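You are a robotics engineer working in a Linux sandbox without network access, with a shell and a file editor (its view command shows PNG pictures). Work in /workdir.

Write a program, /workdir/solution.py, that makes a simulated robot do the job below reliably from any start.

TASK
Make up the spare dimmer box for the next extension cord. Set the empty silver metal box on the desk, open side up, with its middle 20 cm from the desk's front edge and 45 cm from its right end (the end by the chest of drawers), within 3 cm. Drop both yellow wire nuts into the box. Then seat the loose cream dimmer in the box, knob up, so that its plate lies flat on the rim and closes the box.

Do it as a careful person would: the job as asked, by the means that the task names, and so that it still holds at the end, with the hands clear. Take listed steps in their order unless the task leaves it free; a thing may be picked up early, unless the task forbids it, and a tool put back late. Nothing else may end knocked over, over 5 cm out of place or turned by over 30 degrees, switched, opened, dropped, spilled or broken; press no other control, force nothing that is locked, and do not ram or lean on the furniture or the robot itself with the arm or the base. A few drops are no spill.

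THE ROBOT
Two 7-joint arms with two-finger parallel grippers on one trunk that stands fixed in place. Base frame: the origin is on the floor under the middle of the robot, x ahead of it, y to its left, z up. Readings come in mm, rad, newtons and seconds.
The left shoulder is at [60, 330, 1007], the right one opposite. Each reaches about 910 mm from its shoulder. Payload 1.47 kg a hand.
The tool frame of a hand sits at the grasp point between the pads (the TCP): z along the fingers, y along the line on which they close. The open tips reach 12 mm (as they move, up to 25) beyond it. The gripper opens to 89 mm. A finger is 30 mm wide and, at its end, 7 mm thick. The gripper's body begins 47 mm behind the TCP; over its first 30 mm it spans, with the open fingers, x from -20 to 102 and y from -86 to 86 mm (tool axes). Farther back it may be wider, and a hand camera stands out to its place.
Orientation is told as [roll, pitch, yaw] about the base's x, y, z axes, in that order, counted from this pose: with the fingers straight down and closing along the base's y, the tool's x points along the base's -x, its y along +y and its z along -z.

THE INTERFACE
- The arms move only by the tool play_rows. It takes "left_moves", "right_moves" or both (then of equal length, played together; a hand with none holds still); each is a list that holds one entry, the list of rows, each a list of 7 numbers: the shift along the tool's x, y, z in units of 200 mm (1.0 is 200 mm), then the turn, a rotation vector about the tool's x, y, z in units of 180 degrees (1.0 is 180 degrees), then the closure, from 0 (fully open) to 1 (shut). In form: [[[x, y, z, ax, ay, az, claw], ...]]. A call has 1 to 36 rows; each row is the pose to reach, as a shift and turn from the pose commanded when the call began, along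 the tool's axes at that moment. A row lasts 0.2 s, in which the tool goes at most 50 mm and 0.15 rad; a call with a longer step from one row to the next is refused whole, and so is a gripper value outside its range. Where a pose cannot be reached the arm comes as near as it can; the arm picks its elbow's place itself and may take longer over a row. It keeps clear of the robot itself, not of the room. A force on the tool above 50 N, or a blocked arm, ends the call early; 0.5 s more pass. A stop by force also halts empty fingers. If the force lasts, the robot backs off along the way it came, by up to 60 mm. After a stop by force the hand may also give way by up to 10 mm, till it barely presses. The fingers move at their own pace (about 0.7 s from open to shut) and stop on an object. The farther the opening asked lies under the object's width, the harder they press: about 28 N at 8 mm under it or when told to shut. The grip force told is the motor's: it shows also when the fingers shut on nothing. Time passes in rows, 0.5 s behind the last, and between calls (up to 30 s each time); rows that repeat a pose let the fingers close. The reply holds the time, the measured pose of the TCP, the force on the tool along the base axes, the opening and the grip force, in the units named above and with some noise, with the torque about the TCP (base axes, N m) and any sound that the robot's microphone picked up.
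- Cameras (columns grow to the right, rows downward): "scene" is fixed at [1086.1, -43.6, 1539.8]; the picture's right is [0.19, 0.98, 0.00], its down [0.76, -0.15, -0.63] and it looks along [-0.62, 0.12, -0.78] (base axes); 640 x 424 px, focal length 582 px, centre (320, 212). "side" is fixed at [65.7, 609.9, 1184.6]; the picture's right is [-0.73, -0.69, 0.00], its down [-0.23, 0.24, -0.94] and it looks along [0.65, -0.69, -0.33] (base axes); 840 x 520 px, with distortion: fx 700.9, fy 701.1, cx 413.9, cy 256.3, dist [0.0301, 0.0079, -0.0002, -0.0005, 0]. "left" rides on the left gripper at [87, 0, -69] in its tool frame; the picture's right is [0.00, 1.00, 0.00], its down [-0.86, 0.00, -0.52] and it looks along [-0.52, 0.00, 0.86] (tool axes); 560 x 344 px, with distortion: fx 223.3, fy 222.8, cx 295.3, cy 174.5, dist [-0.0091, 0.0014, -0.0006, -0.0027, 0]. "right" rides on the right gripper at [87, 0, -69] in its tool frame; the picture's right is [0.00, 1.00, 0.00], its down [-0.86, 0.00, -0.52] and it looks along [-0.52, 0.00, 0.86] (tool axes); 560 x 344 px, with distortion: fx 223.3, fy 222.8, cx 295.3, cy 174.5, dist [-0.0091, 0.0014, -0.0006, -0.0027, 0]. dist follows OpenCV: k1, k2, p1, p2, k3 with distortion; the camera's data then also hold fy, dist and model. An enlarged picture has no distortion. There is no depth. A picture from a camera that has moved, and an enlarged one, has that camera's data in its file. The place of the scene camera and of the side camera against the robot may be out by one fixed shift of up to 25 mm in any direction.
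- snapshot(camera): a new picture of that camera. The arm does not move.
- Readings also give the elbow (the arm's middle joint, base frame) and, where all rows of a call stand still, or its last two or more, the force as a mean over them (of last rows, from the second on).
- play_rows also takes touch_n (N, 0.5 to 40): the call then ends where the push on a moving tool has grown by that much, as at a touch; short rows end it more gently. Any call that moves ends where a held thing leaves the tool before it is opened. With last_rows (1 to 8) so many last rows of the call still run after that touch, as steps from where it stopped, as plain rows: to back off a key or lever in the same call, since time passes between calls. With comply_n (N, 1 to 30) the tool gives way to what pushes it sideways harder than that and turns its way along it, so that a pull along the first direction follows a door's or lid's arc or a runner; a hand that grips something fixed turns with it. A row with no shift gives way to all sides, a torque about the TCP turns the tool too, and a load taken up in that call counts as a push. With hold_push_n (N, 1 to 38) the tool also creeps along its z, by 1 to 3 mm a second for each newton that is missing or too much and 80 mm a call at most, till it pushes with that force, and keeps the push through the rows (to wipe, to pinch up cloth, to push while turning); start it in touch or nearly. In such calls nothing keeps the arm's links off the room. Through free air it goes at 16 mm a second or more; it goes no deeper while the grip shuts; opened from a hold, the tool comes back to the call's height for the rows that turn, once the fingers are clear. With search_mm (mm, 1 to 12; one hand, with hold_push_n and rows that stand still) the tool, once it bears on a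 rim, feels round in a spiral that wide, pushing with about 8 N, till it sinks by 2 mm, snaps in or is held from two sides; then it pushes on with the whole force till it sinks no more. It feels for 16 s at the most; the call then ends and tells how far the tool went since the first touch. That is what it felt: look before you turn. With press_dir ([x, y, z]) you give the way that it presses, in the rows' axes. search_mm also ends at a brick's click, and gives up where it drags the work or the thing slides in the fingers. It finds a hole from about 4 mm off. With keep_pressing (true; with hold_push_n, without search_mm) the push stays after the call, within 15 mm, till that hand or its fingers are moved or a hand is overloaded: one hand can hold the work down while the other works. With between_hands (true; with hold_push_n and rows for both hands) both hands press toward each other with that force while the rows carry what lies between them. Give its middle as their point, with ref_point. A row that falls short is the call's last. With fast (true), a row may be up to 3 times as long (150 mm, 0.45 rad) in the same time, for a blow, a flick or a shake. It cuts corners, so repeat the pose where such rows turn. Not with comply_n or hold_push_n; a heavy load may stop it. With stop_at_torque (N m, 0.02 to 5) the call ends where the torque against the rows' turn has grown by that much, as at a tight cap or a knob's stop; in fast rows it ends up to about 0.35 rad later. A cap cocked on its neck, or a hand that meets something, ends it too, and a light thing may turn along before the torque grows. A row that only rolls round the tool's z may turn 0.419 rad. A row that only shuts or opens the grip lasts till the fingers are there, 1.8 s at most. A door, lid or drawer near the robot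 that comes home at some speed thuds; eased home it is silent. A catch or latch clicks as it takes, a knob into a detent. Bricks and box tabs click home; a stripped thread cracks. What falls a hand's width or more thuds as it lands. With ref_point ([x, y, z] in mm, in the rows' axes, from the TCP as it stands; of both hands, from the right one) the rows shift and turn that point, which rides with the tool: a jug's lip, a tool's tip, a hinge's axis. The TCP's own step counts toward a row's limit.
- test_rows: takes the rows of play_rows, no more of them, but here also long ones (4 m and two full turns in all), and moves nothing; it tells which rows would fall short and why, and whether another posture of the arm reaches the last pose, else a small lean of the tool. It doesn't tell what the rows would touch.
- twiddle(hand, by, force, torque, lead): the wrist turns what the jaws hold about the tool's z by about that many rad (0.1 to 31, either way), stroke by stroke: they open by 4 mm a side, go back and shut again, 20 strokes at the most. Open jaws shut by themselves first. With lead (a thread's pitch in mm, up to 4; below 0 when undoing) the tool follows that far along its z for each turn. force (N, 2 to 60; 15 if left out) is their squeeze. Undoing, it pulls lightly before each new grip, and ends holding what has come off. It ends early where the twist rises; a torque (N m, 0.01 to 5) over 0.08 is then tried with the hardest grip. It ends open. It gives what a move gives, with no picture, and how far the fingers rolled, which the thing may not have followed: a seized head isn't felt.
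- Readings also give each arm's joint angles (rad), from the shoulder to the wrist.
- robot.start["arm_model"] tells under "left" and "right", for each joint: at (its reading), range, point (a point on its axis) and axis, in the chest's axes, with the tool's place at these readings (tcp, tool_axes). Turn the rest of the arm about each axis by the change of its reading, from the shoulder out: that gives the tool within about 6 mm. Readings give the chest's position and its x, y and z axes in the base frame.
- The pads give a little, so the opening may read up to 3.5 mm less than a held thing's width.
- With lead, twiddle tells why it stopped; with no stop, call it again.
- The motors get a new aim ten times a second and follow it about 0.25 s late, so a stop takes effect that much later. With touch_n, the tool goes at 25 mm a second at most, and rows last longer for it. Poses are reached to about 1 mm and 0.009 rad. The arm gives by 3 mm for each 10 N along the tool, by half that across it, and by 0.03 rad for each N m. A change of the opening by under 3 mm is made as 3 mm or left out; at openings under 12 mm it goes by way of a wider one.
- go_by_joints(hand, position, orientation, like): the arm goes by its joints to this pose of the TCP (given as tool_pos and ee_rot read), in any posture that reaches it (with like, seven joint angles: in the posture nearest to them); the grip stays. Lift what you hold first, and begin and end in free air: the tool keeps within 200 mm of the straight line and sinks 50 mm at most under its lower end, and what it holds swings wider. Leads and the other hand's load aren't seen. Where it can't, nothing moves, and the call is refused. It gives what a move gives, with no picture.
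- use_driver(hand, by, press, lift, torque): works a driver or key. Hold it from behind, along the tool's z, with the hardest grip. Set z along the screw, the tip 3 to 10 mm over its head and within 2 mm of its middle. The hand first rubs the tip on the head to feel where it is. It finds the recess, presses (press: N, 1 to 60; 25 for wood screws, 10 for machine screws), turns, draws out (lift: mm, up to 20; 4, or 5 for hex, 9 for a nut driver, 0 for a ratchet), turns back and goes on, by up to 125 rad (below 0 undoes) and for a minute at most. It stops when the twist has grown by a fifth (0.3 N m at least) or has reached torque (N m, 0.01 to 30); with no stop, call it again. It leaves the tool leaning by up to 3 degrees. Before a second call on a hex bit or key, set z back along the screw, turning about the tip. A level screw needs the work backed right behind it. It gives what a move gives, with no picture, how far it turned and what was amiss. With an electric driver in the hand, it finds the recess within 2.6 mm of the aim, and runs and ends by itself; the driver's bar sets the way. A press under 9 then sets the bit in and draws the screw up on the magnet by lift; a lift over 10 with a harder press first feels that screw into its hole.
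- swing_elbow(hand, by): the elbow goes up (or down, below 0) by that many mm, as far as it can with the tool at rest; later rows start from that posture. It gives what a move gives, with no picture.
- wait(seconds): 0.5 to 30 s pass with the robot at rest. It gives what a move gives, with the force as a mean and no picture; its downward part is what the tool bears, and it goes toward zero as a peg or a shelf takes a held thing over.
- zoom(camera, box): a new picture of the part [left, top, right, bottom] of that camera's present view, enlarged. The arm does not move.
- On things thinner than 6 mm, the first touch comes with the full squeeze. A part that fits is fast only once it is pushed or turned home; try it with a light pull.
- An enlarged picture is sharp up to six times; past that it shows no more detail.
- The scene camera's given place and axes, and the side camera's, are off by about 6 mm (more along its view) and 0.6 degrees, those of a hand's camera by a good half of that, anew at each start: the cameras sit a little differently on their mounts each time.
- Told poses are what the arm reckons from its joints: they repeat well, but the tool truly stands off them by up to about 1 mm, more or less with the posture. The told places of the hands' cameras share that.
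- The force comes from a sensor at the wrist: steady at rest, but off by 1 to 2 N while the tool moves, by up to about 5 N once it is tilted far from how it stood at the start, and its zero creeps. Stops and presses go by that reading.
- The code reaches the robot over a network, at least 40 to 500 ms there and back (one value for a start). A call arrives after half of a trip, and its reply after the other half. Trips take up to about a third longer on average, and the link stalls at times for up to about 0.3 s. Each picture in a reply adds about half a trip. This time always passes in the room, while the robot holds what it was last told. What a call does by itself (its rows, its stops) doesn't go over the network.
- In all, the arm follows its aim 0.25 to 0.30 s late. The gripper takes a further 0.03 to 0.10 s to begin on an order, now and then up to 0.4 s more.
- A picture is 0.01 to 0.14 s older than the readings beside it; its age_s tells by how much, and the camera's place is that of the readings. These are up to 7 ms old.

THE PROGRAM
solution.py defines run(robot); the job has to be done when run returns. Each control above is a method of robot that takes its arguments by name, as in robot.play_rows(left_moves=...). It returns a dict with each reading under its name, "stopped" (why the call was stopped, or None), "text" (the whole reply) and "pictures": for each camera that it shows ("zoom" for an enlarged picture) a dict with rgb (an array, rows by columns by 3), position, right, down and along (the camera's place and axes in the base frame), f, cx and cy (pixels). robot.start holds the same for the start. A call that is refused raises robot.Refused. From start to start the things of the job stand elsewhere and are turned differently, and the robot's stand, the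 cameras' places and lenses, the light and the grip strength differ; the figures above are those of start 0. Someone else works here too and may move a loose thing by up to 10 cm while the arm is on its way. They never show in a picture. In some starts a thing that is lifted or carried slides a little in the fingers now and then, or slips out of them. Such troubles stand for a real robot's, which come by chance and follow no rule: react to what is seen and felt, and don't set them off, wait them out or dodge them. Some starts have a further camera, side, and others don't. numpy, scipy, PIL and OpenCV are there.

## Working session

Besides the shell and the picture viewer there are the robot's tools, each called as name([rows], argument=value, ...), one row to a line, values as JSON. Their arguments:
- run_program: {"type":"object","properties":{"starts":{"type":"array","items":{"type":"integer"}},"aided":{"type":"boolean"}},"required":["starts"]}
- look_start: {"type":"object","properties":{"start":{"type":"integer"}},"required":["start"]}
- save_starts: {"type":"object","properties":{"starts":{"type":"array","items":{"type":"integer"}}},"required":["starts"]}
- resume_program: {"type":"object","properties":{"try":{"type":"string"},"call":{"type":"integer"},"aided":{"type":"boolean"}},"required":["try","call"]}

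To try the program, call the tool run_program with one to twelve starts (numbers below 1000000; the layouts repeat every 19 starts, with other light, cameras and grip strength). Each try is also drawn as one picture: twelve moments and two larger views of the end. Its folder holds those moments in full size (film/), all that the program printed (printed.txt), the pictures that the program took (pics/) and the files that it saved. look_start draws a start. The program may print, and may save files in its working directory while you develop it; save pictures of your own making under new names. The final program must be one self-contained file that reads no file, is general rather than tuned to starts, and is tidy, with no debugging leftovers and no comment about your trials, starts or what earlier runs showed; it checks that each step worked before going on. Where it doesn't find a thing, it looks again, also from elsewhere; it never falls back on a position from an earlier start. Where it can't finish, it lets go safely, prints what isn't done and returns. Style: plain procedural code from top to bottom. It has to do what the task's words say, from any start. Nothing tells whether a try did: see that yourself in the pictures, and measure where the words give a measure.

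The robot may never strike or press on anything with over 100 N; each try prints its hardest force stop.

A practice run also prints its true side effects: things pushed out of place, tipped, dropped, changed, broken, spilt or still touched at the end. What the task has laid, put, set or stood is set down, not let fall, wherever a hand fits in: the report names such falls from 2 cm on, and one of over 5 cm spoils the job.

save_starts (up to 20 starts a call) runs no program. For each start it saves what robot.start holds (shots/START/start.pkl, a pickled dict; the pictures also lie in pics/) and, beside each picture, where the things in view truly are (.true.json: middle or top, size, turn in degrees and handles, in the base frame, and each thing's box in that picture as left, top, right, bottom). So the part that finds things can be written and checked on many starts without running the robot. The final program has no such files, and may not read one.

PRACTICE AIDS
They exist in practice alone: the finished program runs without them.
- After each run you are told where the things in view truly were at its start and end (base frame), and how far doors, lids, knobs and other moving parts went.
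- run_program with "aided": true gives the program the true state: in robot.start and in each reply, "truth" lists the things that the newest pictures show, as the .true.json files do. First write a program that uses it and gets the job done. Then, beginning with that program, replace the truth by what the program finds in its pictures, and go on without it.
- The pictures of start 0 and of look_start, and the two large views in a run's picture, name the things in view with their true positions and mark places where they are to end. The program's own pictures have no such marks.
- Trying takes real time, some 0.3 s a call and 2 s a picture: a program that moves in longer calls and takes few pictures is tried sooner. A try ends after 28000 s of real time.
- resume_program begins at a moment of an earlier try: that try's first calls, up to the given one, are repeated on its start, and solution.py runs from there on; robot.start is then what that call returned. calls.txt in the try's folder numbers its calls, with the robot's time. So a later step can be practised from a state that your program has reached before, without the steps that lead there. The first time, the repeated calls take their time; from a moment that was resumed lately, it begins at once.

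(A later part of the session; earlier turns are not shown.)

run_program(starts=[2012,2013,2014,2015,2016,2017,2018,2019,2020,2021,2022,2000], aided=true)

```text
start 2012: the program ran to its end; ended at 167 s after 109 calls; force stops 0; side effects: none; picture: runs/027_start2012/film.png
truly, at the start (base frame, mm): galvanized metal box middle [600.0, 311.0, 780.0], turned -90.0 degrees; desk front strip top [550.0, 450.0, 760.0], turned -90.0 degrees; yellow wire nut middle [430.0, 142.0, 769.0], turned -107.0 degrees; yellow wire nut middle [488.0, -15.0, 769.0], turned -142.0 degrees; cream dimmer middle [575.0, -228.0, 773.0], turned -15.0 degrees; spare dimmer lead middle [507.0, -199.0, 762.0]; cream dimmer knob middle [575.0, -228.0, 794.0], turned to 0.0 degrees (shut 0.0, open 300.0); spare dimmer lead middle [502.0, -219.0, 762.0]; short screwdriver middle [740.0, -168.0, 769.0], turned -82.0 degrees; near clamp screw middle [589.0, 252.0, 787.0], turned to -0.0 degrees (shut 720.0, open 0.0); clamp strap middle [600.0, 252.0, 785.0], slid to 0.1 (shut 2.0, open 0.0); far clamp screw middle [612.0, 252.0, 787.0], turned to -0.0 degrees (shut 720.0, open 0.0)
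truly, at the end (base frame, mm): galvanized metal box middle [618.0, 34.0, 780.0], turned 0.0 degrees; desk front strip top [550.0, 450.0, 760.0], turned -90.0 degrees; yellow wire nut middle [641.0, 44.0, 772.0], turned -116.0 degrees; yellow wire nut middle [641.0, 26.0, 772.0], turned -174.0 degrees; cream dimmer middle [610.0, 34.0, 793.0], turned 0.0 degrees; second plate screw middle [569.0, 34.0, 806.0], turned to 0.0 degrees (shut 1080.0, open 0.0); cream dimmer knob middle [610.0, 34.0, 814.0], turned to 0.0 degrees (shut 0.0, open 300.0); spare dimmer lead middle [569.0, 49.0, 773.0]
truly, parts that move: cream dimmer knob turns from 0 (shut) to 300 (open) degrees: 0 at the start, 0 to 0 on the way, 0 at the end; near clamp screw turns from 720 (shut) to 0 (open) degrees: -0 at the start, -0 to -0 on the way, 0 at the end; clamp strap slides from 2 (shut) to 0 (open) mm: 0.1 at the start, 0.1 to 0.1 on the way, 0.1 at the end; far clamp screw turns from 720 (shut) to 0 (open) degrees: -0 at the start, -0 to -0 on the way, 0 at the end; first plate screw turns from 1080 (shut) to 0 (open) degrees: -0 at the start, -0 to -0 on the way, 0 at the end; second plate screw turns from 1080 (shut) to 0 (open) degrees: -0 at the start, -0 to -0 on the way, 0 at the end; wire stripper handle turns from 0 (shut) to 18 (open) degrees: 0 at the start, 0 to 0 on the way, 0 at the end
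Done: the box is in its place, with both wire nuts in it and the dimmer seated.

start 2013: the program ran to its end; ended at 164 s after 106 calls; force stops 0; side effects: none; picture: runs/027_start2013/film.png
truly, at the start (base frame, mm): galvanized metal box middle [680.0, 352.0, 780.0], turned -90.0 degrees; desk front strip top [650.0, 400.0, 760.0], turned -90.0 degrees; yellow wire nut middle [530.0, 115.0, 769.0], turned -45.0 degrees; yellow wire nut middle [645.0, 71.0, 769.0], turned -61.0 degrees; cream dimmer middle [569.0, -149.0, 773.0], turned -96.0 degrees; cream dimmer knob middle [569.0, -149.0, 794.0], turned to 0.0 degrees (shut 0.0, open 300.0); spare dimmer lead middle [566.0, -76.0, 762.0]; spare dimmer lead middle [587.0, -78.0, 762.0]
truly, at the end (base frame, mm): galvanized metal box middle [714.0, -17.0, 780.0], turned 0.0 degrees; desk front strip top [650.0, 400.0, 760.0], turned -90.0 degrees; yellow wire nut middle [739.0, -6.0, 772.0], turned -46.0 degrees; yellow wire nut middle [740.0, -26.0, 772.0], turned -56.0 degrees; cream dimmer middle [707.0, -17.0, 793.0], turned 0.0 degrees
truly, parts that move: cream dimmer knob turns from 0 (shut) to 300 (open) degrees: 0 at the start, 0 to 0 on the way, 0 at the end; first plate screw turns from 1080 (shut) to 0 (open) degrees: -0 at the start, -0 to -0 on the way, -0 at the end; second plate screw turns from 1080 (shut) to 0 (open) degrees: -0 at the start, -0 to -0 on the way, 0 at the end; clamp strap slides from 2 (shut) to 0 (open) mm: 0.1 at the start, 0.1 to 0.1 on the way, 0.1 at the end; near clamp screw turns from 720 (shut) to 0 (open) degrees: -0 at the start, -0 to -0 on the way, 0 at the end; far clamp screw turns from 720 (shut) to 0 (open) degrees: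 -0 at the start, -0 to -0 on the way, 0 at the end; wire stripper handle turns from 0 (shut) to 18 (open) degrees: 0 at the start, 0 to 0 on the way, 0 at the end; spinner wheel turns from 0 (shut) to 360 (open) degrees: -0 at the start, -0 to -0 on the way, -0 at the end
Done: the box is in its place, with both wire nuts in it and the dimmer seated.

start 2014: the program ran to its end; ended at 183 s after 96 calls; force stops 0; side effects: none; picture: runs/027_start2014/film.png
truly, at the start (base frame, mm): galvanized metal box middle [682.0, 225.0, 780.0], turned -90.0 degrees; desk front strip top [600.0, 450.0, 760.0], turned -90.0 degrees; yellow wire nut middle [677.0, 327.0, 769.0], turned -146.0 degrees; yellow wire nut middle [467.0, -262.0, 769.0], turned 0.0 degrees; cream dimmer middle [652.0, -223.0, 773.0], turned -171.0 degrees; cream dimmer knob middle [652.0, -223.0, 794.0], turned to 0.0 degrees (shut 0.0, open 300.0); clamp strap middle [682.0, 166.0, 785.0], slid to 0.1 (shut 2.0, open 0.0); spare dimmer lead middle [722.0, -201.0, 762.0]; spare dimmer lead middle [725.0, -222.0, 762.0]
truly, at the end (base frame, mm): galvanized metal box middle [668.0, 33.0, 780.0], turned 0.0 degrees; desk front strip top [600.0, 450.0, 760.0], turned -90.0 degrees; yellow wire nut middle [692.0, 42.0, 772.0], turned -144.0 degrees; yellow wire nut middle [691.0, 23.0, 772.0], turned 0.0 degrees; cream dimmer middle [660.0, 33.0, 793.0], turned 0.0 degrees; second plate screw middle [619.0, 32.0, 806.0], turned to 0.0 degrees (shut 1080.0, open 0.0); cream dimmer knob middle [660.0, 33.0, 814.0], turned to 0.0 degrees (shut 0.0, open 300.0); spare dimmer lead middle [630.0, 53.0, 772.0]
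truly, parts that move: cream dimmer knob turns from 0 (shut) to 300 (open) degrees: 0 at the start, 0 to 0 on the way, 0 at the end; clamp strap slides from 2 (shut) to 0 (open) mm: 0.1 at the start, 0.1 to 0.1 on the way, 0.1 at the end; first plate screw turns from 1080 (shut) to 0 (open) degrees: -0 at the start, -0 to -0 on the way, 0 at the end; second plate screw turns from 1080 (shut) to 0 (open) degrees: -0 at the start, -0 to -0 on the way, 0 at the end; near clamp screw turns from 720 (shut) to 0 (open) degrees: -0 at the start, -0 to -0 on the way, 0 at the end; far clamp screw turns from 720 (shut) to 0 (open) degrees: -0 at the start, -0 to -0 on the way, 0 at the end; wire stripper handle turns from 0 (shut) to 18 (open) degrees: 0 at the start, 0 to 0 on the way, 0 at the end; spinner wheel turns from 0 (shut) to 360 (open) degrees: -0 at the start, -0 to -0 on the way, -0 at the end
Done: the box is in its place, with both wire nuts in it and the dimmer seated.

start 2015: the program ran to its end; ended at 91 s after 63 calls; force stops 0; side effects: none; picture: runs/027_start2015/film.png
truly, at the start (base frame, mm): galvanized metal box middle [570.0, 327.0, 780.0], turned -90.0 degrees; desk front strip top [550.0, 400.0, 760.0], turned -90.0 degrees; yellow wire nut middle [438.0, 42.0, 769.0], turned 113.0 degrees; yellow wire nut middle [565.0, 98.0, 769.0], turned -9.0 degrees; cream dimmer middle [635.0, -387.0, 773.0], turned -77.0 degrees; near clamp screw middle [559.0, 268.0, 787.0], turned to -0.0 degrees (shut 720.0, open 0.0); clamp strap middle [570.0, 268.0, 785.0], slid to 0.1 (shut 2.0, open 0.0); far clamp screw middle [582.0, 268.0, 787.0], turned to -0.0 degrees (shut 720.0, open 0.0); spare dimmer lead middle [609.0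, -318.0, 762.0]; spare dimmer lead middle [629.0, -314.0, 762.0]; short screwdriver middle [740.0, -218.0, 769.0], turned -82.0 degrees; cream dimmer knob middle [635.0, -387.0, 794.0], turned to 0.0 degrees (shut 0.0, open 300.0); extension cord middle [770.0, 247.0, 764.0]; string light bundle middle [796.0, -12.0, 782.0], turned -78.0 degrees
truly, at the end (base frame, mm): galvanized metal box middle [570.0, 327.0, 780.0], turned -90.0 degrees; desk front strip top [550.0, 400.0, 760.0], turned -90.0 degrees; yellow wire nut middle [438.0, 42.0, 769.0], turned 113.0 degrees; yellow wire nut middle [565.0, 98.0, 769.0], turned -9.0 degrees; cream dimmer middle [635.0, -387.0, 773.0], turned -77.0 degrees; clamp strap middle [570.0, 268.0, 785.0], slid to 0.1 (shut 2.0, open 0.0); far clamp screw middle [582.0, 268.0, 787.0], turned to -0.0 degrees (shut 720.0, open 0.0); second plate screw middle [626.0, -347.0, 786.0], turned to -0.0 degrees (shut 1080.0, open 0.0); cream dimmer knob middle [635.0, -387.0, 794.0], turned to 0.0 degrees (shut 0.0, open 300.0); spare dimmer lead middle [609.0, -318.0, 762.0]; spare dimmer lead middle [629.0, -314.0, 762.0]; first plate screw middle [644.0, -428.0, 786.0], turned to -0.0 degrees (shut 1080.0, open 0.0)
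truly, parts that move: near clamp screw turns from 720 (shut) to 0 (open) degrees: -0 at the start, -0 to -0 on the way, -0 at the end; clamp strap slides from 2 (shut) to 0 (open) mm: 0.1 at the start, 0.1 to 0.1 on the way, 0.1 at the end; far clamp screw turns from 720 (shut) to 0 (open) degrees: -0 at the start, -0 to -0 on the way, -0 at the end; cream dimmer knob turns from 0 (shut) to 300 (open) degrees: 0 at the start, 0 to 0 on the way, 0 at the end; second plate screw turns from 1080 (shut) to 0 (open) degrees: -0 at the start, -0 to -0 on the way, -0 at the end; first plate screw turns from 1080 (shut) to 0 (open) degrees: -0 at the start, -0 to -0 on the way, -0 at the end; wire stripper handle turns from 0 (shut) to 18 (open) degrees: 0 at the start, 0 to 0 on the way, 0 at the end; near clamp screw turns from 720 (shut) to 0 (open) degrees: -0 at the start, -0 to -0 on the way, -0 at the end
Stopped, as no metal box was found standing open side up. Not done: set the box in its place; drop both wire nuts into the box; seat the dimmer.

start 2016: the program ran to its end; ended at 310 s after 179 calls; force stops 0; side effects: none; picture: runs/027_start2016/film.png
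truly, at the start (base frame, mm): galvanized metal box middle [700.0, 213.0, 780.0], turned -90.0 degrees; desk front strip top [600.0, 350.0, 760.0], turned -90.0 degrees; yellow wire nut middle [525.0, -26.0, 769.0], turned 124.0 degrees; yellow wire nut middle [479.0, -7.0, 769.0], turned -81.0 degrees; cream dimmer middle [620.0, -431.0, 773.0], turned 41.0 degrees; loyalty card middle [824.0, 664.0, 760.0], turned -101.0 degrees
truly, at the end (base frame, mm): galvanized metal box middle [665.0, -69.0, 780.0], turned 1.0 degrees; desk front strip top [600.0, 350.0, 760.0], turned -90.0 degrees; yellow wire nut middle [687.0, -57.0, 768.0], turned 84.0 degrees; yellow wire nut middle [688.0, -77.0, 772.0], turned -78.0 degrees; cream dimmer middle [658.0, -68.0, 794.0], turned 0.0 degrees; second plate screw middle [616.0, -67.0, 807.0], turned to -0.0 degrees (shut 1080.0, open 0.0); spare dimmer lead middle [625.0, -91.0, 781.0]; cream dimmer knob middle [658.0, -68.0, 815.0], turned to 0.0 degrees (shut 0.0, open 300.0)
truly, parts that move: cream dimmer knob turns from 0 (shut) to 300 (open) degrees: 0 at the start, 0 to 0 on the way, 0 at the end; second plate screw turns from 1080 (shut) to 0 (open) degrees: -0 at the start, -0 to -0 on the way, -0 at the end; near clamp screw turns from 720 (shut) to 0 (open) degrees: -0 at the start, -0 to -0 on the way, 0 at the end; clamp strap slides from 2 (shut) to 0 (open) mm: 0.1 at the start, 0.1 to 0.1 on the way, 0.1 at the end; first plate screw turns from 1080 (shut) to 0 (open) degrees: -0 at the start, -0 to -0 on the way, 0 at the end; far clamp screw turns from 720 (shut) to 0 (open) degrees: -0 at the start, -0 to -0 on the way, 0 at the end; wire stripper handle turns from 0 (shut) to 18 (open) degrees: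 0 at the start, 0 to 0 on the way, 0 at the end
Done: the box is in its place, with both wire nuts in it and the dimmer seated.

start 2017: the program ran to its end; ended at 154 s after 93 calls; force stops 0; side effects: none; picture: runs/027_start2017/film.png
truly, at the start (base frame, mm): galvanized metal box middle [563.0, 323.0, 780.0], turned -90.0 degrees; desk front strip top [550.0, 450.0, 760.0], turned -90.0 degrees; yellow wire nut middle [667.0, 139.0, 769.0], turned -48.0 degrees; yellow wire nut middle [447.0, -249.0, 769.0], turned 70.0 degrees; cream dimmer middle [650.0, -321.0, 773.0], turned 97.0 degrees; first plate screw middle [645.0, -280.0, 786.0], turned to -0.0 degrees (shut 1080.0, open 0.0); cream dimmer knob middle [650.0, -321.0, 794.0], turned to 0.0 degrees (shut 0.0, open 300.0); second plate screw middle [655.0, -362.0, 786.0], turned to -0.0 degrees (shut 1080.0, open 0.0); short screwdriver middle [740.0, -168.0, 769.0], turned -82.0 degrees; near clamp screw middle [552.0, 264.0, 787.0], turned to -0.0 degrees (shut 720.0, open 0.0); spare dimmer lead middle [648.0, -395.0, 762.0]; clamp strap middle [563.0, 264.0, 785.0], slid to 0.1 (shut 2.0, open 0.0); far clamp screw middle [575.0, 264.0, 787.0], turned to -0.0 degrees (shut 720.0, open 0.0); spare dimmer lead middle [669.0, -392.0, 762.0]; electrical tape roll middle [760.0, -340.0, 769.0], turned -90.0 degrees
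truly, at the end (base frame, mm): galvanized metal box middle [613.0, 32.0, 780.0], turned 0.0 degrees; desk front strip top [550.0, 450.0, 760.0], turned -90.0 degrees; yellow wire nut middle [637.0, 56.0, 767.0], turned -61.0 degrees; yellow wire nut middle [636.0, 22.0, 772.0], turned 73.0 degrees; cream dimmer middle [606.0, 32.0, 793.0], turned 0.0 degrees; second plate screw middle [564.0, 32.0, 806.0], turned to 0.0 degrees (shut 1080.0, open 0.0); cream dimmer knob middle [606.0, 32.0, 814.0], turned to 0.0 degrees (shut 0.0, open 300.0); spare dimmer lead middle [565.0, 47.0, 773.0]
truly, parts that move: first plate screw turns from 1080 (shut) to 0 (open) degrees: -0 at the start, -0 to -0 on the way, -0 at the end; cream dimmer knob turns from 0 (shut) to 300 (open) degrees: 0 at the start, 0 to 0 on the way, 0 at the end; second plate screw turns from 1080 (shut) to 0 (open) degrees: -0 at the start, -0 to -0 on the way, 0 at the end; near clamp screw turns from 720 (shut) to 0 (open) degrees: -0 at the start, -0 to -0 on the way, 0 at the end; clamp strap slides from 2 (shut) to 0 (open) mm: 0.1 at the start, 0.1 to 0.1 on the way, 0.1 at the end; far clamp screw turns from 720 (shut) to 0 (open) degrees: -0 at the start, -0 to -0 on the way, 0 at the end; wire stripper handle turns from 0 (shut) to 18 (open) degrees: 0 at the start, 0 to 0 on the way, 0 at the end
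Done: the box is in its place, with both wire nuts in it and the dimmer seated.

start 2018: the program ran to its end; ended at 196 s after 134 calls; force stops 0; side effects: none; picture: runs/027_start2018/film.png
truly, at the start (base frame, mm): galvanized metal box middle [640.0, 383.0, 780.0], turned -90.0 degrees; desk front strip top [600.0, 350.0, 760.0], turned -90.0 degrees; yellow wire nut middle [517.0, -41.0, 769.0], turned 115.0 degrees; yellow wire nut middle [504.0, -3.0, 769.0], turned -40.0 degrees; cream dimmer middle [657.0, -375.0, 773.0], turned 6.0 degrees; near clamp screw middle [629.0, 324.0, 787.0], turned to -0.0 degrees (shut 720.0, open 0.0); clamp strap middle [640.0, 324.0, 785.0], slid to 0.1 (shut 2.0, open 0.0); far clamp screw middle [652.0, 324.0, 787.0], turned to -0.0 degrees (shut 720.0, open 0.0); spare dimmer lead middle [583.0, -373.0, 762.0]; spare dimmer lead middle [586.0, -394.0, 762.0]; cream dimmer knob middle [657.0, -375.0, 794.0], turned to 0.0 degrees (shut 0.0, open 300.0); extension cord middle [820.0, 197.0, 764.0]; short screwdriver middle [790.0, -268.0, 769.0], turned -82.0 degrees
truly, at the end (base frame, mm): galvanized metal box middle [668.0, -68.0, 780.0], turned -1.0 degrees; desk front strip top [600.0, 350.0, 760.0], turned -90.0 degrees; yellow wire nut middle [699.0, -77.0, 768.0], turned 90.0 degrees; yellow wire nut middle [700.0, -53.0, 768.0], turned -14.0 degrees; cream dimmer middle [661.0, -69.0, 793.0], turned 0.0 degrees; second plate screw middle [620.0, -68.0, 806.0], turned to 0.0 degrees (shut 1080.0, open 0.0); cream dimmer knob middle [661.0, -69.0, 814.0], turned to 0.0 degrees (shut 0.0, open 300.0); spare dimmer lead middle [623.0, -84.0, 773.0]
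truly, parts that move: near clamp screw turns from 720 (shut) to 0 (open) degrees: -0 at the start, -0 to -0 on the way, 0 at the end; clamp strap slides from 2 (shut) to 0 (open) mm: 0.1 at the start, 0.1 to 0.1 on the way, 0.1 at the end; far clamp screw turns from 720 (shut) to 0 (open) degrees: -0 at the start, -0 to -0 on the way, 0 at the end; cream dimmer knob turns from 0 (shut) to 300 (open) degrees: 0 at the start, 0 to 0 on the way, 0 at the end; second plate screw turns from 1080 (shut) to 0 (open) degrees: -0 at the start, -0 to -0 on the way, 0 at the end; first plate screw turns from 1080 (shut) to 0 (open) degrees: -0 at the start, -0 to -0 on the way, -0 at the end; near clamp screw turns from 720 (shut) to 0 (open) degrees: -0 at the start, -0 to -0 on the way, 0 at the end; near clamp screw turns from 720 (shut) to 0 (open) degrees: 0 at the start, 0 to 0 on the way, 0 at the end
Done: the box is in its place, with both wire nuts in it and the dimmer seated.

start 2019: the program ran to its end; ended at 170 s after 112 calls; force stops 0; side effects: none; picture: runs/027_start2019/film.png
truly, at the start (base frame, mm): galvanized metal box middle [761.0, 431.0, 780.0], turned -90.0 degrees; desk front strip top [650.0, 450.0, 760.0], turned -90.0 degrees; yellow wire nut middle [750.0, 170.0, 769.0], turned -45.0 degrees; yellow wire nut middle [578.0, -194.0, 769.0], turned 92.0 degrees; cream dimmer middle [596.0, -321.0, 773.0], turned 128.0 degrees
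truly, at the end (base frame, mm): galvanized metal box middle [712.0, 32.0, 780.0], turned 0.0 degrees; desk front strip top [650.0, 450.0, 760.0], turned -90.0 degrees; yellow wire nut middle [736.0, 43.0, 772.0], turned -47.0 degrees; yellow wire nut middle [737.0, 24.0, 772.0], turned 104.0 degrees; cream dimmer middle [705.0, 32.0, 793.0], turned 0.0 degrees; second plate screw middle [664.0, 32.0, 806.0], turned to -0.0 degrees (shut 1080.0, open 0.0); cream dimmer knob middle [705.0, 32.0, 814.0], turned to 0.0 degrees (shut 0.0, open 300.0); spare dimmer lead middle [675.0, 52.0, 772.0]
truly, parts that move: cream dimmer knob turns from 0 (shut) to 300 (open) degrees: 0 at the start, 0 to 0 on the way, 0 at the end; first plate screw turns from 1080 (shut) to 0 (open) degrees: -0 at the start, -0 to -0 on the way, -0 at the end; second plate screw turns from 1080 (shut) to 0 (open) degrees: -0 at the start, -0 to -0 on the way, -0 at the end; clamp strap slides from 2 (shut) to 0 (open) mm: 0.1 at the start, 0.1 to 0.1 on the way, 0.1 at the end; near clamp screw turns from 720 (shut) to 0 (open) degrees: -0 at the start, -0 to -0 on the way, 0 at the end; far clamp screw turns from 720 (shut) to 0 (open) degrees: -0 at the start, -0 to -0 on the way, 0 at the end; wire stripper handle turns from 0 (shut) to 18 (open) degrees: 0 at the start, 0 to 0 on the way, 0 at the end; white dimmer knob turns from 0 (shut) to 300 (open) degrees: -0 at the start, -0 to -0 on the way, -0 at the end
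Done: the box is in its place, with both wire nuts in it and the dimmer seated.

start 2020: the program ran to its end; ended at 187 s after 113 calls; force stops 0; side effects: none; picture: runs/027_start2020/film.png
truly, at the start (base frame, mm): galvanized metal box middle [705.0, 344.0, 780.0], turned -90.0 degrees; desk front strip top [600.0, 350.0, 760.0], turned -90.0 degrees; yellow wire nut middle [502.0, 261.0, 769.0], turned 18.0 degrees; yellow wire nut middle [550.0, -39.0, 769.0], turned 43.0 degrees; cream dimmer middle [604.0, -220.0, 773.0], turned -41.0 degrees; second plate screw middle [572.0, -193.0, 786.0], turned to -0.0 degrees (shut 1080.0, open 0.0); spare dimmer lead middle [542.0, -181.0, 762.0]; spare dimmer lead middle [556.0, -165.0, 762.0]; cream dimmer knob middle [604.0, -220.0, 794.0], turned to 0.0 degrees (shut 0.0, open 300.0); first plate screw middle [635.0, -247.0, 786.0], turned to -0.0 degrees (shut 1080.0, open 0.0); short screwdriver middle [790.0, -268.0, 769.0], turned -82.0 degrees
truly, at the end (base frame, mm): galvanized metal box middle [665.0, -70.0, 780.0], turned 0.0 degrees; desk front strip top [600.0, 350.0, 760.0], turned -90.0 degrees; yellow wire nut middle [690.0, -56.0, 768.0], turned -65.0 degrees; yellow wire nut middle [690.0, -79.0, 772.0], turned 43.0 degrees; cream dimmer middle [658.0, -70.0, 793.0], turned 0.0 degrees; second plate screw middle [617.0, -70.0, 806.0], turned to 0.0 degrees (shut 1080.0, open 0.0); cream dimmer knob middle [658.0, -70.0, 814.0], turned to 0.0 degrees (shut 0.0, open 300.0); spare dimmer lead middle [630.0, -90.0, 771.0]
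truly, parts that move: second plate screw turns from 1080 (shut) to 0 (open) degrees: -0 at the start, -0 to -0 on the way, 0 at the end; cream dimmer knob turns from 0 (shut) to 300 (open) degrees: 0 at the start, 0 to 0 on the way, 0 at the end; first plate screw turns from 1080 (shut) to 0 (open) degrees: -0 at the start, -0 to -0 on the way, 0 at the end; near clamp screw turns from 720 (shut) to 0 (open) degrees: -0 at the start, -0 to -0 on the way, 0 at the end; clamp strap slides from 2 (shut) to 0 (open) mm: 0.1 at the start, 0.1 to 0.1 on the way, 0.1 at the end; far clamp screw turns from 720 (shut) to 0 (open) degrees: -0 at the start, -0 to -0 on the way, 0 at the end; wire stripper handle turns from 0 (shut) to 18 (open) degrees: 0 at the start, 0 to 0 on the way, 0 at the end; white dimmer knob turns from 0 (shut) to 300 (open) degrees: 0 at the start, 0 to 0 on the way, 0 at the end
Done: the box is in its place, with both wire nuts in it and the dimmer seated.

start 2021: the program ran to its end; ended at 239 s after 144 calls; force stops 0; side effects: none; picture: runs/027_start2021/film.png
truly, at the start (base frame, mm): galvanized metal box middle [715.0, 261.0, 780.0], turned -90.0 degrees; desk front strip top [600.0, 400.0, 760.0], turned -90.0 degrees; yellow wire nut middle [615.0, 271.0, 769.0], turned -170.0 degrees; yellow wire nut middle [473.0, -132.0, 769.0], turned -106.0 degrees; cream dimmer middle [563.0, -267.0, 773.0], turned 180.0 degrees; cream dimmer knob middle [563.0, -267.0, 794.0], turned to 0.0 degrees (shut 0.0, open 300.0); spare dimmer lead middle [636.0, -257.0, 762.0]; spare dimmer lead middle [636.0, -278.0, 762.0]; short screwdriver middle [790.0, -218.0, 769.0], turned -82.0 degrees; clamp strap middle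 [715.0, 202.0, 785.0], slid to 0.1 (shut 2.0, open 0.0); far clamp screw middle [727.0, 202.0, 787.0], turned to -0.0 degrees (shut 720.0, open 0.0)
truly, at the end (base frame, mm): galvanized metal box middle [667.0, -14.0, 780.0], turned -1.0 degrees; desk front strip top [600.0, 400.0, 760.0], turned -90.0 degrees; yellow wire nut middle [692.0, -3.0, 772.0], turned -172.0 degrees; yellow wire nut middle [691.0, -22.0, 772.0], turned -107.0 degrees; cream dimmer middle [660.0, -14.0, 793.0], turned -1.0 degrees; second plate screw middle [618.0, -13.0, 806.0], turned to 0.0 degrees (shut 1080.0, open 0.0)
truly, parts that move: cream dimmer knob turns from 0 (shut) to 300 (open) degrees: 0 at the start, 0 to 0 on the way, 0 at the end; clamp strap slides from 2 (shut) to 0 (open) mm: 0.1 at the start, 0.1 to 0.1 on the way, 0.1 at the end; far clamp screw turns from 720 (shut) to 0 (open) degrees: -0 at the start, -0 to -0 on the way, 0 at the end; second plate screw turns from 1080 (shut) to 0 (open) degrees: -0 at the start, -0 to -0 on the way, 0 at the end; first plate screw turns from 1080 (shut) to 0 (open) degrees: -0 at the start, -0 to -0 on the way, 0 at the end; near clamp screw turns from 720 (shut) to 0 (open) degrees: -0 at the start, -0 to -0 on the way, 0 at the end; wire stripper handle turns from 0 (shut) to 18 (open) degrees: 0 at the start, 0 to 0 on the way, 0 at the end
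Done: the box is in its place, with both wire nuts in it and the dimmer seated.

start 2022: the program ran to its end; ended at 142 s after 92 calls; force stops 0; side effects: none; picture: runs/027_start2022/film.png
truly, at the start (base frame, mm): galvanized metal box middle [655.0, 365.0, 780.0], turned -90.0 degrees; desk front strip top [600.0, 350.0, 760.0], turned -90.0 degrees; yellow wire nut middle [493.0, 258.0, 769.0], turned 133.0 degrees; yellow wire nut middle [470.0, -170.0, 769.0], turned 26.0 degrees; cream dimmer middle [669.0, -278.0, 773.0], turned -4.0 degrees; spare dimmer lead middle [597.0, -263.0, 762.0]; second plate screw middle [628.0, -275.0, 786.0], turned to -0.0 degrees (shut 1080.0, open 0.0); spare dimmer lead middle [596.0, -284.0, 762.0]; cream dimmer knob middle [669.0, -278.0, 794.0], turned to 0.0 degrees (shut 0.0, open 300.0); first plate screw middle [710.0, -281.0, 786.0], turned to -0.0 degrees (shut 1080.0, open 0.0); short screwdriver middle [790.0, -268.0, 769.0], turned -82.0 degrees
truly, at the end (base frame, mm): galvanized metal box middle [668.0, -69.0, 780.0], turned -1.0 degrees; desk front strip top [600.0, 350.0, 760.0], turned -90.0 degrees; yellow wire nut middle [676.0, -59.0, 768.0], turned 84.0 degrees; yellow wire nut middle [693.0, -79.0, 772.0], turned 3.0 degrees; cream dimmer middle [660.0, -69.0, 793.0], turned -1.0 degrees; second plate screw middle [619.0, -68.0, 806.0], turned to 0.0 degrees (shut 1080.0, open 0.0); cream dimmer knob middle [660.0, -69.0, 814.0], turned to 0.0 degrees (shut 0.0, open 300.0); spare dimmer lead middle [616.0, -80.0, 775.0]; spare dimmer lead middle [617.0, -56.0, 776.0]
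truly, parts that move: second plate screw turns from 1080 (shut) to 0 (open) degrees: -0 at the start, -0 to -0 on the way, 0 at the end; cream dimmer knob turns from 0 (shut) to 300 (open) degrees: 0 at the start, 0 to 0 on the way, 0 at the end; first plate screw turns from 1080 (shut) to 0 (open) degrees: -0 at the start, -0 to -0 on the way, -0 at the end; near clamp screw turns from 720 (shut) to 0 (open) degrees: -0 at the start, -0 to -0 on the way, 0 at the end; clamp strap slides from 2 (shut) to 0 (open) mm: 0.1 at the start, 0.1 to 0.1 on the way, 0.1 at the end; far clamp screw turns from 720 (shut) to 0 (open) degrees: -0 at the start, -0 to -0 on the way, 0 at the end; white dimmer knob turns from 0 (shut) to 300 (open) degrees: 0 at the start, 0 to 0 on the way, 0 at the end; wire stripper handle turns from 0 (shut) to 18 (open) degrees: 0 at the start, 0 to 0 on the way, 0 at the end
Done: the box is in its place, with both wire nuts in it and the dimmer seated.

start 2000: the program ran to its end; ended at 150 s after 92 calls; force stops 0; side effects: none; picture: runs/027_start2000/film.png
truly, at the start (base frame, mm): galvanized metal box middle [761.0, 431.0, 780.0], turned -90.0 degrees; desk front strip top [650.0, 450.0, 760.0], turned -90.0 degrees; yellow wire nut middle [750.0, 170.0, 769.0], turned -45.0 degrees; yellow wire nut middle [578.0, -194.0, 769.0], turned 92.0 degrees; cream dimmer middle [596.0, -321.0, 773.0], turned 128.0 degrees; cream dimmer knob middle [596.0, -321.0, 794.0], turned to 0.0 degrees (shut 0.0, open 300.0); spare dimmer lead middle [649.0, -372.0, 762.0]; spare dimmer lead middle [632.0, -385.0, 762.0]
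truly, at the end (base frame, mm): galvanized metal box middle [718.0, 33.0, 780.0], turned 2.0 degrees; desk front strip top [650.0, 450.0, 760.0], turned -90.0 degrees; yellow wire nut middle [741.0, 44.0, 772.0], turned -45.0 degrees; yellow wire nut middle [742.0, 25.0, 772.0], turned 96.0 degrees; cream dimmer middle [711.0, 32.0, 793.0], turned 2.0 degrees; second plate screw middle [669.0, 31.0, 806.0], turned to -0.0 degrees (shut 1080.0, open 0.0); cream dimmer knob middle [711.0, 32.0, 814.0], turned to 0.0 degrees (shut 0.0, open 300.0); spare dimmer lead middle [680.0, 51.0, 772.0]
truly, parts that move: cream dimmer knob turns from 0 (shut) to 300 (open) degrees: 0 at the start, 0 to 0 on the way, 0 at the end; first plate screw turns from 1080 (shut) to 0 (open) degrees: -0 at the start, -0 to -0 on the way, -0 at the end; second plate screw turns from 1080 (shut) to 0 (open) degrees: -0 at the start, -0 to -0 on the way, -0 at the end; clamp strap slides from 2 (shut) to 0 (open) mm: 0.1 at the start, 0.1 to 0.1 on the way, 0.1 at the end; near clamp screw turns from 720 (shut) to 0 (open) degrees: -0 at the start, -0 to -0 on the way, 0 at the end; far clamp screw turns from 720 (shut) to 0 (open) degrees: -0 at the start, -0 to -0 on the way, 0 at the end; wire stripper handle turns from 0 (shut) to 18 (open) degrees: 0 at the start, 0 to 0 on the way, 0 at the end; white dimmer knob turns from 0 (shut) to 300 (open) degrees: -0 at the start, -0 to -0 on the way, -0 at the end
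Done: the box is in its place, with both wire nuts in it and the dimmer seated.
```

```bash
cd /workdir && sed -e 's/  */ /g' runs/027_start2015/log.txt | grep -v -e '^reach' | cut -c1-170 | sed -n 8,50p; tail -1 runs/027_start2015/log.txt; python3 dev/view.py 3 560 3,7,8,9,10,11 runs/027_start2015; cat dev/lib.py dev/view.py
```

```text
 LOOK 6 calibrate [('gal', [570, 327, 780], -90, 0), ('yel', [438, 42, 769], 113, 0), ('yel', [565, 98, 769], -9, 0), ('cre', [635, -387, 773], -77, 0)]
 LOOK 7 calibrate [('gal', [570, 327, 780], -90, 0), ('yel', [438, 42, 769], 113, 0), ('yel', [565, 98, 769], -9, 0), ('cre', [635, -387, 773], -77, 0)]
 LOOK 8 surveys [('gal', [570, 327, 780], -90, 0), ('yel', [438, 42, 769], 113, 0), ('yel', [565, 98, 769], -9, 0), ('cre', [635, -387, 773], -77, 0)]
 = spot <[569.6 332.8 801. ] [ 0. 0. -90.]>
 LOOK 9 inspect_box [('gal', [570, 327, 780], -90, 0), ('yel', [438, 42, 769], 113, 0), ('yel', [565, 98, 769], -9, 0), ('cre', [635, -387, 773], -77, 0)]
 = spot <[571.6 330.8 801. ] [ 0. 0. -87.]>
 = fit_edges (<[572.2 331.2 801.2] [ -0. -0. -90.3]>, 0.00)
 = fit_edges (<[574.3 326.6 806.2] [-26.9 13.9 -87.4]>, 0.12)
 = fit_edges (<[570.5 334.6 790.9] [ 0.8 0.9 -90.3]>, 0.76)
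 = fit_edges (<[574.9 327. 805. ] [-27.9 14.1 -87.3]>, 0.12)
 = fit_edges (<[573.1 334.1 801.1] [ -7.9 -7.2 -87.6]>, 0.04)
 = fit_edges (<[568. 330.4 803.1] [ 23.5 1.7 -90.2]>, 0.24)
 = fit_edges (<[573.2 327.4 804.2] [-23. 12.6 -87.7]>, 0.20)
 = fit_edges (<[570.6 334.6 790.8] [ 0.3 1. -90.2]>, 0.92)
 = fit_edges (<[570.6 334.6 790.8] [ 0.3 1. -90.2]>, 0.92)
 = fit_edges (<[570.6 334.6 790.8] [ 0.4 1. -90.2]>, 0.92)
 LOOK 10 surveys [('gal', [570, 327, 780], -90, 0), ('yel', [438, 42, 769], 113, 0), ('yel', [565, 98, 769], -9, 0), ('cre', [635, -387, 773], -77, 0)]
 = spot None
 LOOK 11 surveys [('gal', [570, 327, 780], -90, 0), ('yel', [438, 42, 769], 113, 0), ('yel', [565, 98, 769], -9, 0), ('cre', [635, -387, 773], -77, 0)]
 = spot <[769. -10.2 801. ] [ 0. 0. 75.]>
 LOOK 12 inspect_box [('gal', [570, 327, 780], -90, 0), ('yel', [438, 42, 769], 113, 0), ('yel', [565, 98, 769], -9, 0), ('cre', [635, -387, 773], -77, 0)]
 = spot None
 LOOK 13 surveys [('gal', [570, 327, 780], -90, 0), ('yel', [438, 42, 769], 113, 0), ('yel', [565, 98, 769], -9, 0), ('cre', [635, -387, 773], -77, 0)]
 = spot None
 LOOK 14 surveys [('gal', [570, 327, 780], -90, 0), ('yel', [438, 42, 769], 113, 0), ('yel', [565, 98, 769], -9, 0), ('cre', [635, -387, 773], -77, 0)]
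 = spot <[567.8 337.8 801. ] [ 0. 0. -90.]>
 LOOK 15 inspect_box [('gal', [570, 327, 780], -90, 0), ('yel', [438, 42, 769], 113, 0), ('yel', [565, 98, 769], -9, 0), ('cre', [635, -387, 773], -77, 0)]
 = spot <[571.8 331.8 801. ] [ 0. 0. -87.]>
 = fit_edges (<[571.7 331.7 800.7] [ -0. -0. -90.2]>, 0.00)
 = fit_edges (<[573.4 327.2 806.8] [-25.6 12.6 -87.7]>, 0.20)
 = fit_edges (<[570.2 334.6 791. ] [ 0.4 0.9 -90.2]>, 0.96)
 = fit_edges (<[573.4 327.2 806.8] [-25.5 12.6 -87.7]>, 0.20)
 = fit_edges (<[571.9 336. 799.1] [ -4.1 -9.4 -88.2]>, 0.00)
 = fit_edges (<[567. 328.1 808. ] [ 26.4 1.3 -90.2]>, 0.00)
 = fit_edges (<[572.9 328.5 803.3] [-21.9 11.5 -87.9]>, 0.20)
 = fit_edges (<[570.2 334.6 791. ] [ 0.4 0.9 -90.2]>, 0.96)
 = fit_edges (<[570.2 334.6 791. ] [ 0.4 0.9 -90.2]>, 0.96)
 = fit_edges (<[570.2 334.6 791. ] [ 0.4 1. -90.2]>, 0.96)
 LOOK 16 surveys [('gal', [570, 327, 780], -90, 0), ('yel', [438, 42, 769], 113, 0), ('yel', [565, 98, 769], -9, 0), ('cre', [635, -387, 773], -77, 0)]
 = spot None
 LOOK 17 surveys [('gal', [570, 327, 780], -90, 0), ('yel', [438, 42, 769], 113, 0), ('yel', [565, 98, 769], -9, 0), ('cre', [635, -387, 773], -77, 0)]
 = spot <[572.1 331.6 801. ] [ 0. 0. -90.]>
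 LOOK 18 inspect_box [('gal', [570, 327, 780], -90, 0), ('yel', [438, 42, 769], 113, 0), ('yel', [565, 98, 769], -9, 0), ('cre', [635, -387, 773], -77, 0)]
MOUNT [('right', array([ 1.85, -0.56,  5.57,  0.1 ,  0.02,  0.41])), ('left', array([ 2.15, -0.27,  6.66,  0.62, -0.13, -0.  ]))] cpu 7.539050376
import pickle,sys,re,glob,numpy as np
exec(open('/workdir/dev/core.py').read())
np.set_printoptions(suppress=True,precision=1,linewidth=200)
def f(x): return None if x is None else f"<{x[0].round(0).astype(int)} {np.degrees(Rot.from_matrix(x[1]).as_euler('xyz')).round(0).astype(int)}>"
def desk_of(d):
    m=re.search(r'desk_in <\[([^\]]*)\] \[([^\]]*)\]',open(d+'/log.txt').read())
    p=[float(x) for x in m[1].split()]; a=[float(x) for x in m[2].split()]
    return level(p,DESK,np.radians(a[2]))
def view_of(e): return corrected(as_view(e['pic']),e['mount'],e['gain'])
import pickle,sys,glob
from PIL import Image, ImageDraw
def sheet(items,cols,w,out='pics/m.png'):
    ims=[]
    for name,a in items:
        i=Image.fromarray(a).convert('RGB');i=i.resize((w,int(i.height*w/i.width)),Image.LANCZOS);ImageDraw.Draw(i).text((3,3),name,fill=(0,255,0));ims.append(i)
    H=max(i.height for i in ims)
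    M=Image.new('RGB',(w*min(cols,len(ims)),H*((len(ims)+cols-1)//cols)))
    for k,i in enumerate(ims): M.paste(i,(w*(k%cols),H*(k//cols)))
    M.save(out)
if __name__=='__main__':
    cols,w,tags=int(sys.argv[1]),int(sys.argv[2]),sys.argv[3].split(',')
    it=[]
    for d in sys.argv[4:]:
        for k,e in enumerate(pickle.load(open(d+'/log.pkl','rb'))):
            if tags==['all'] or e['tag'] in tags or str(k) in tags: it.append((f"{d[5:]} {k} {e['tag']}",e['pic']['rgb']))
    sheet(it,cols,w)
```

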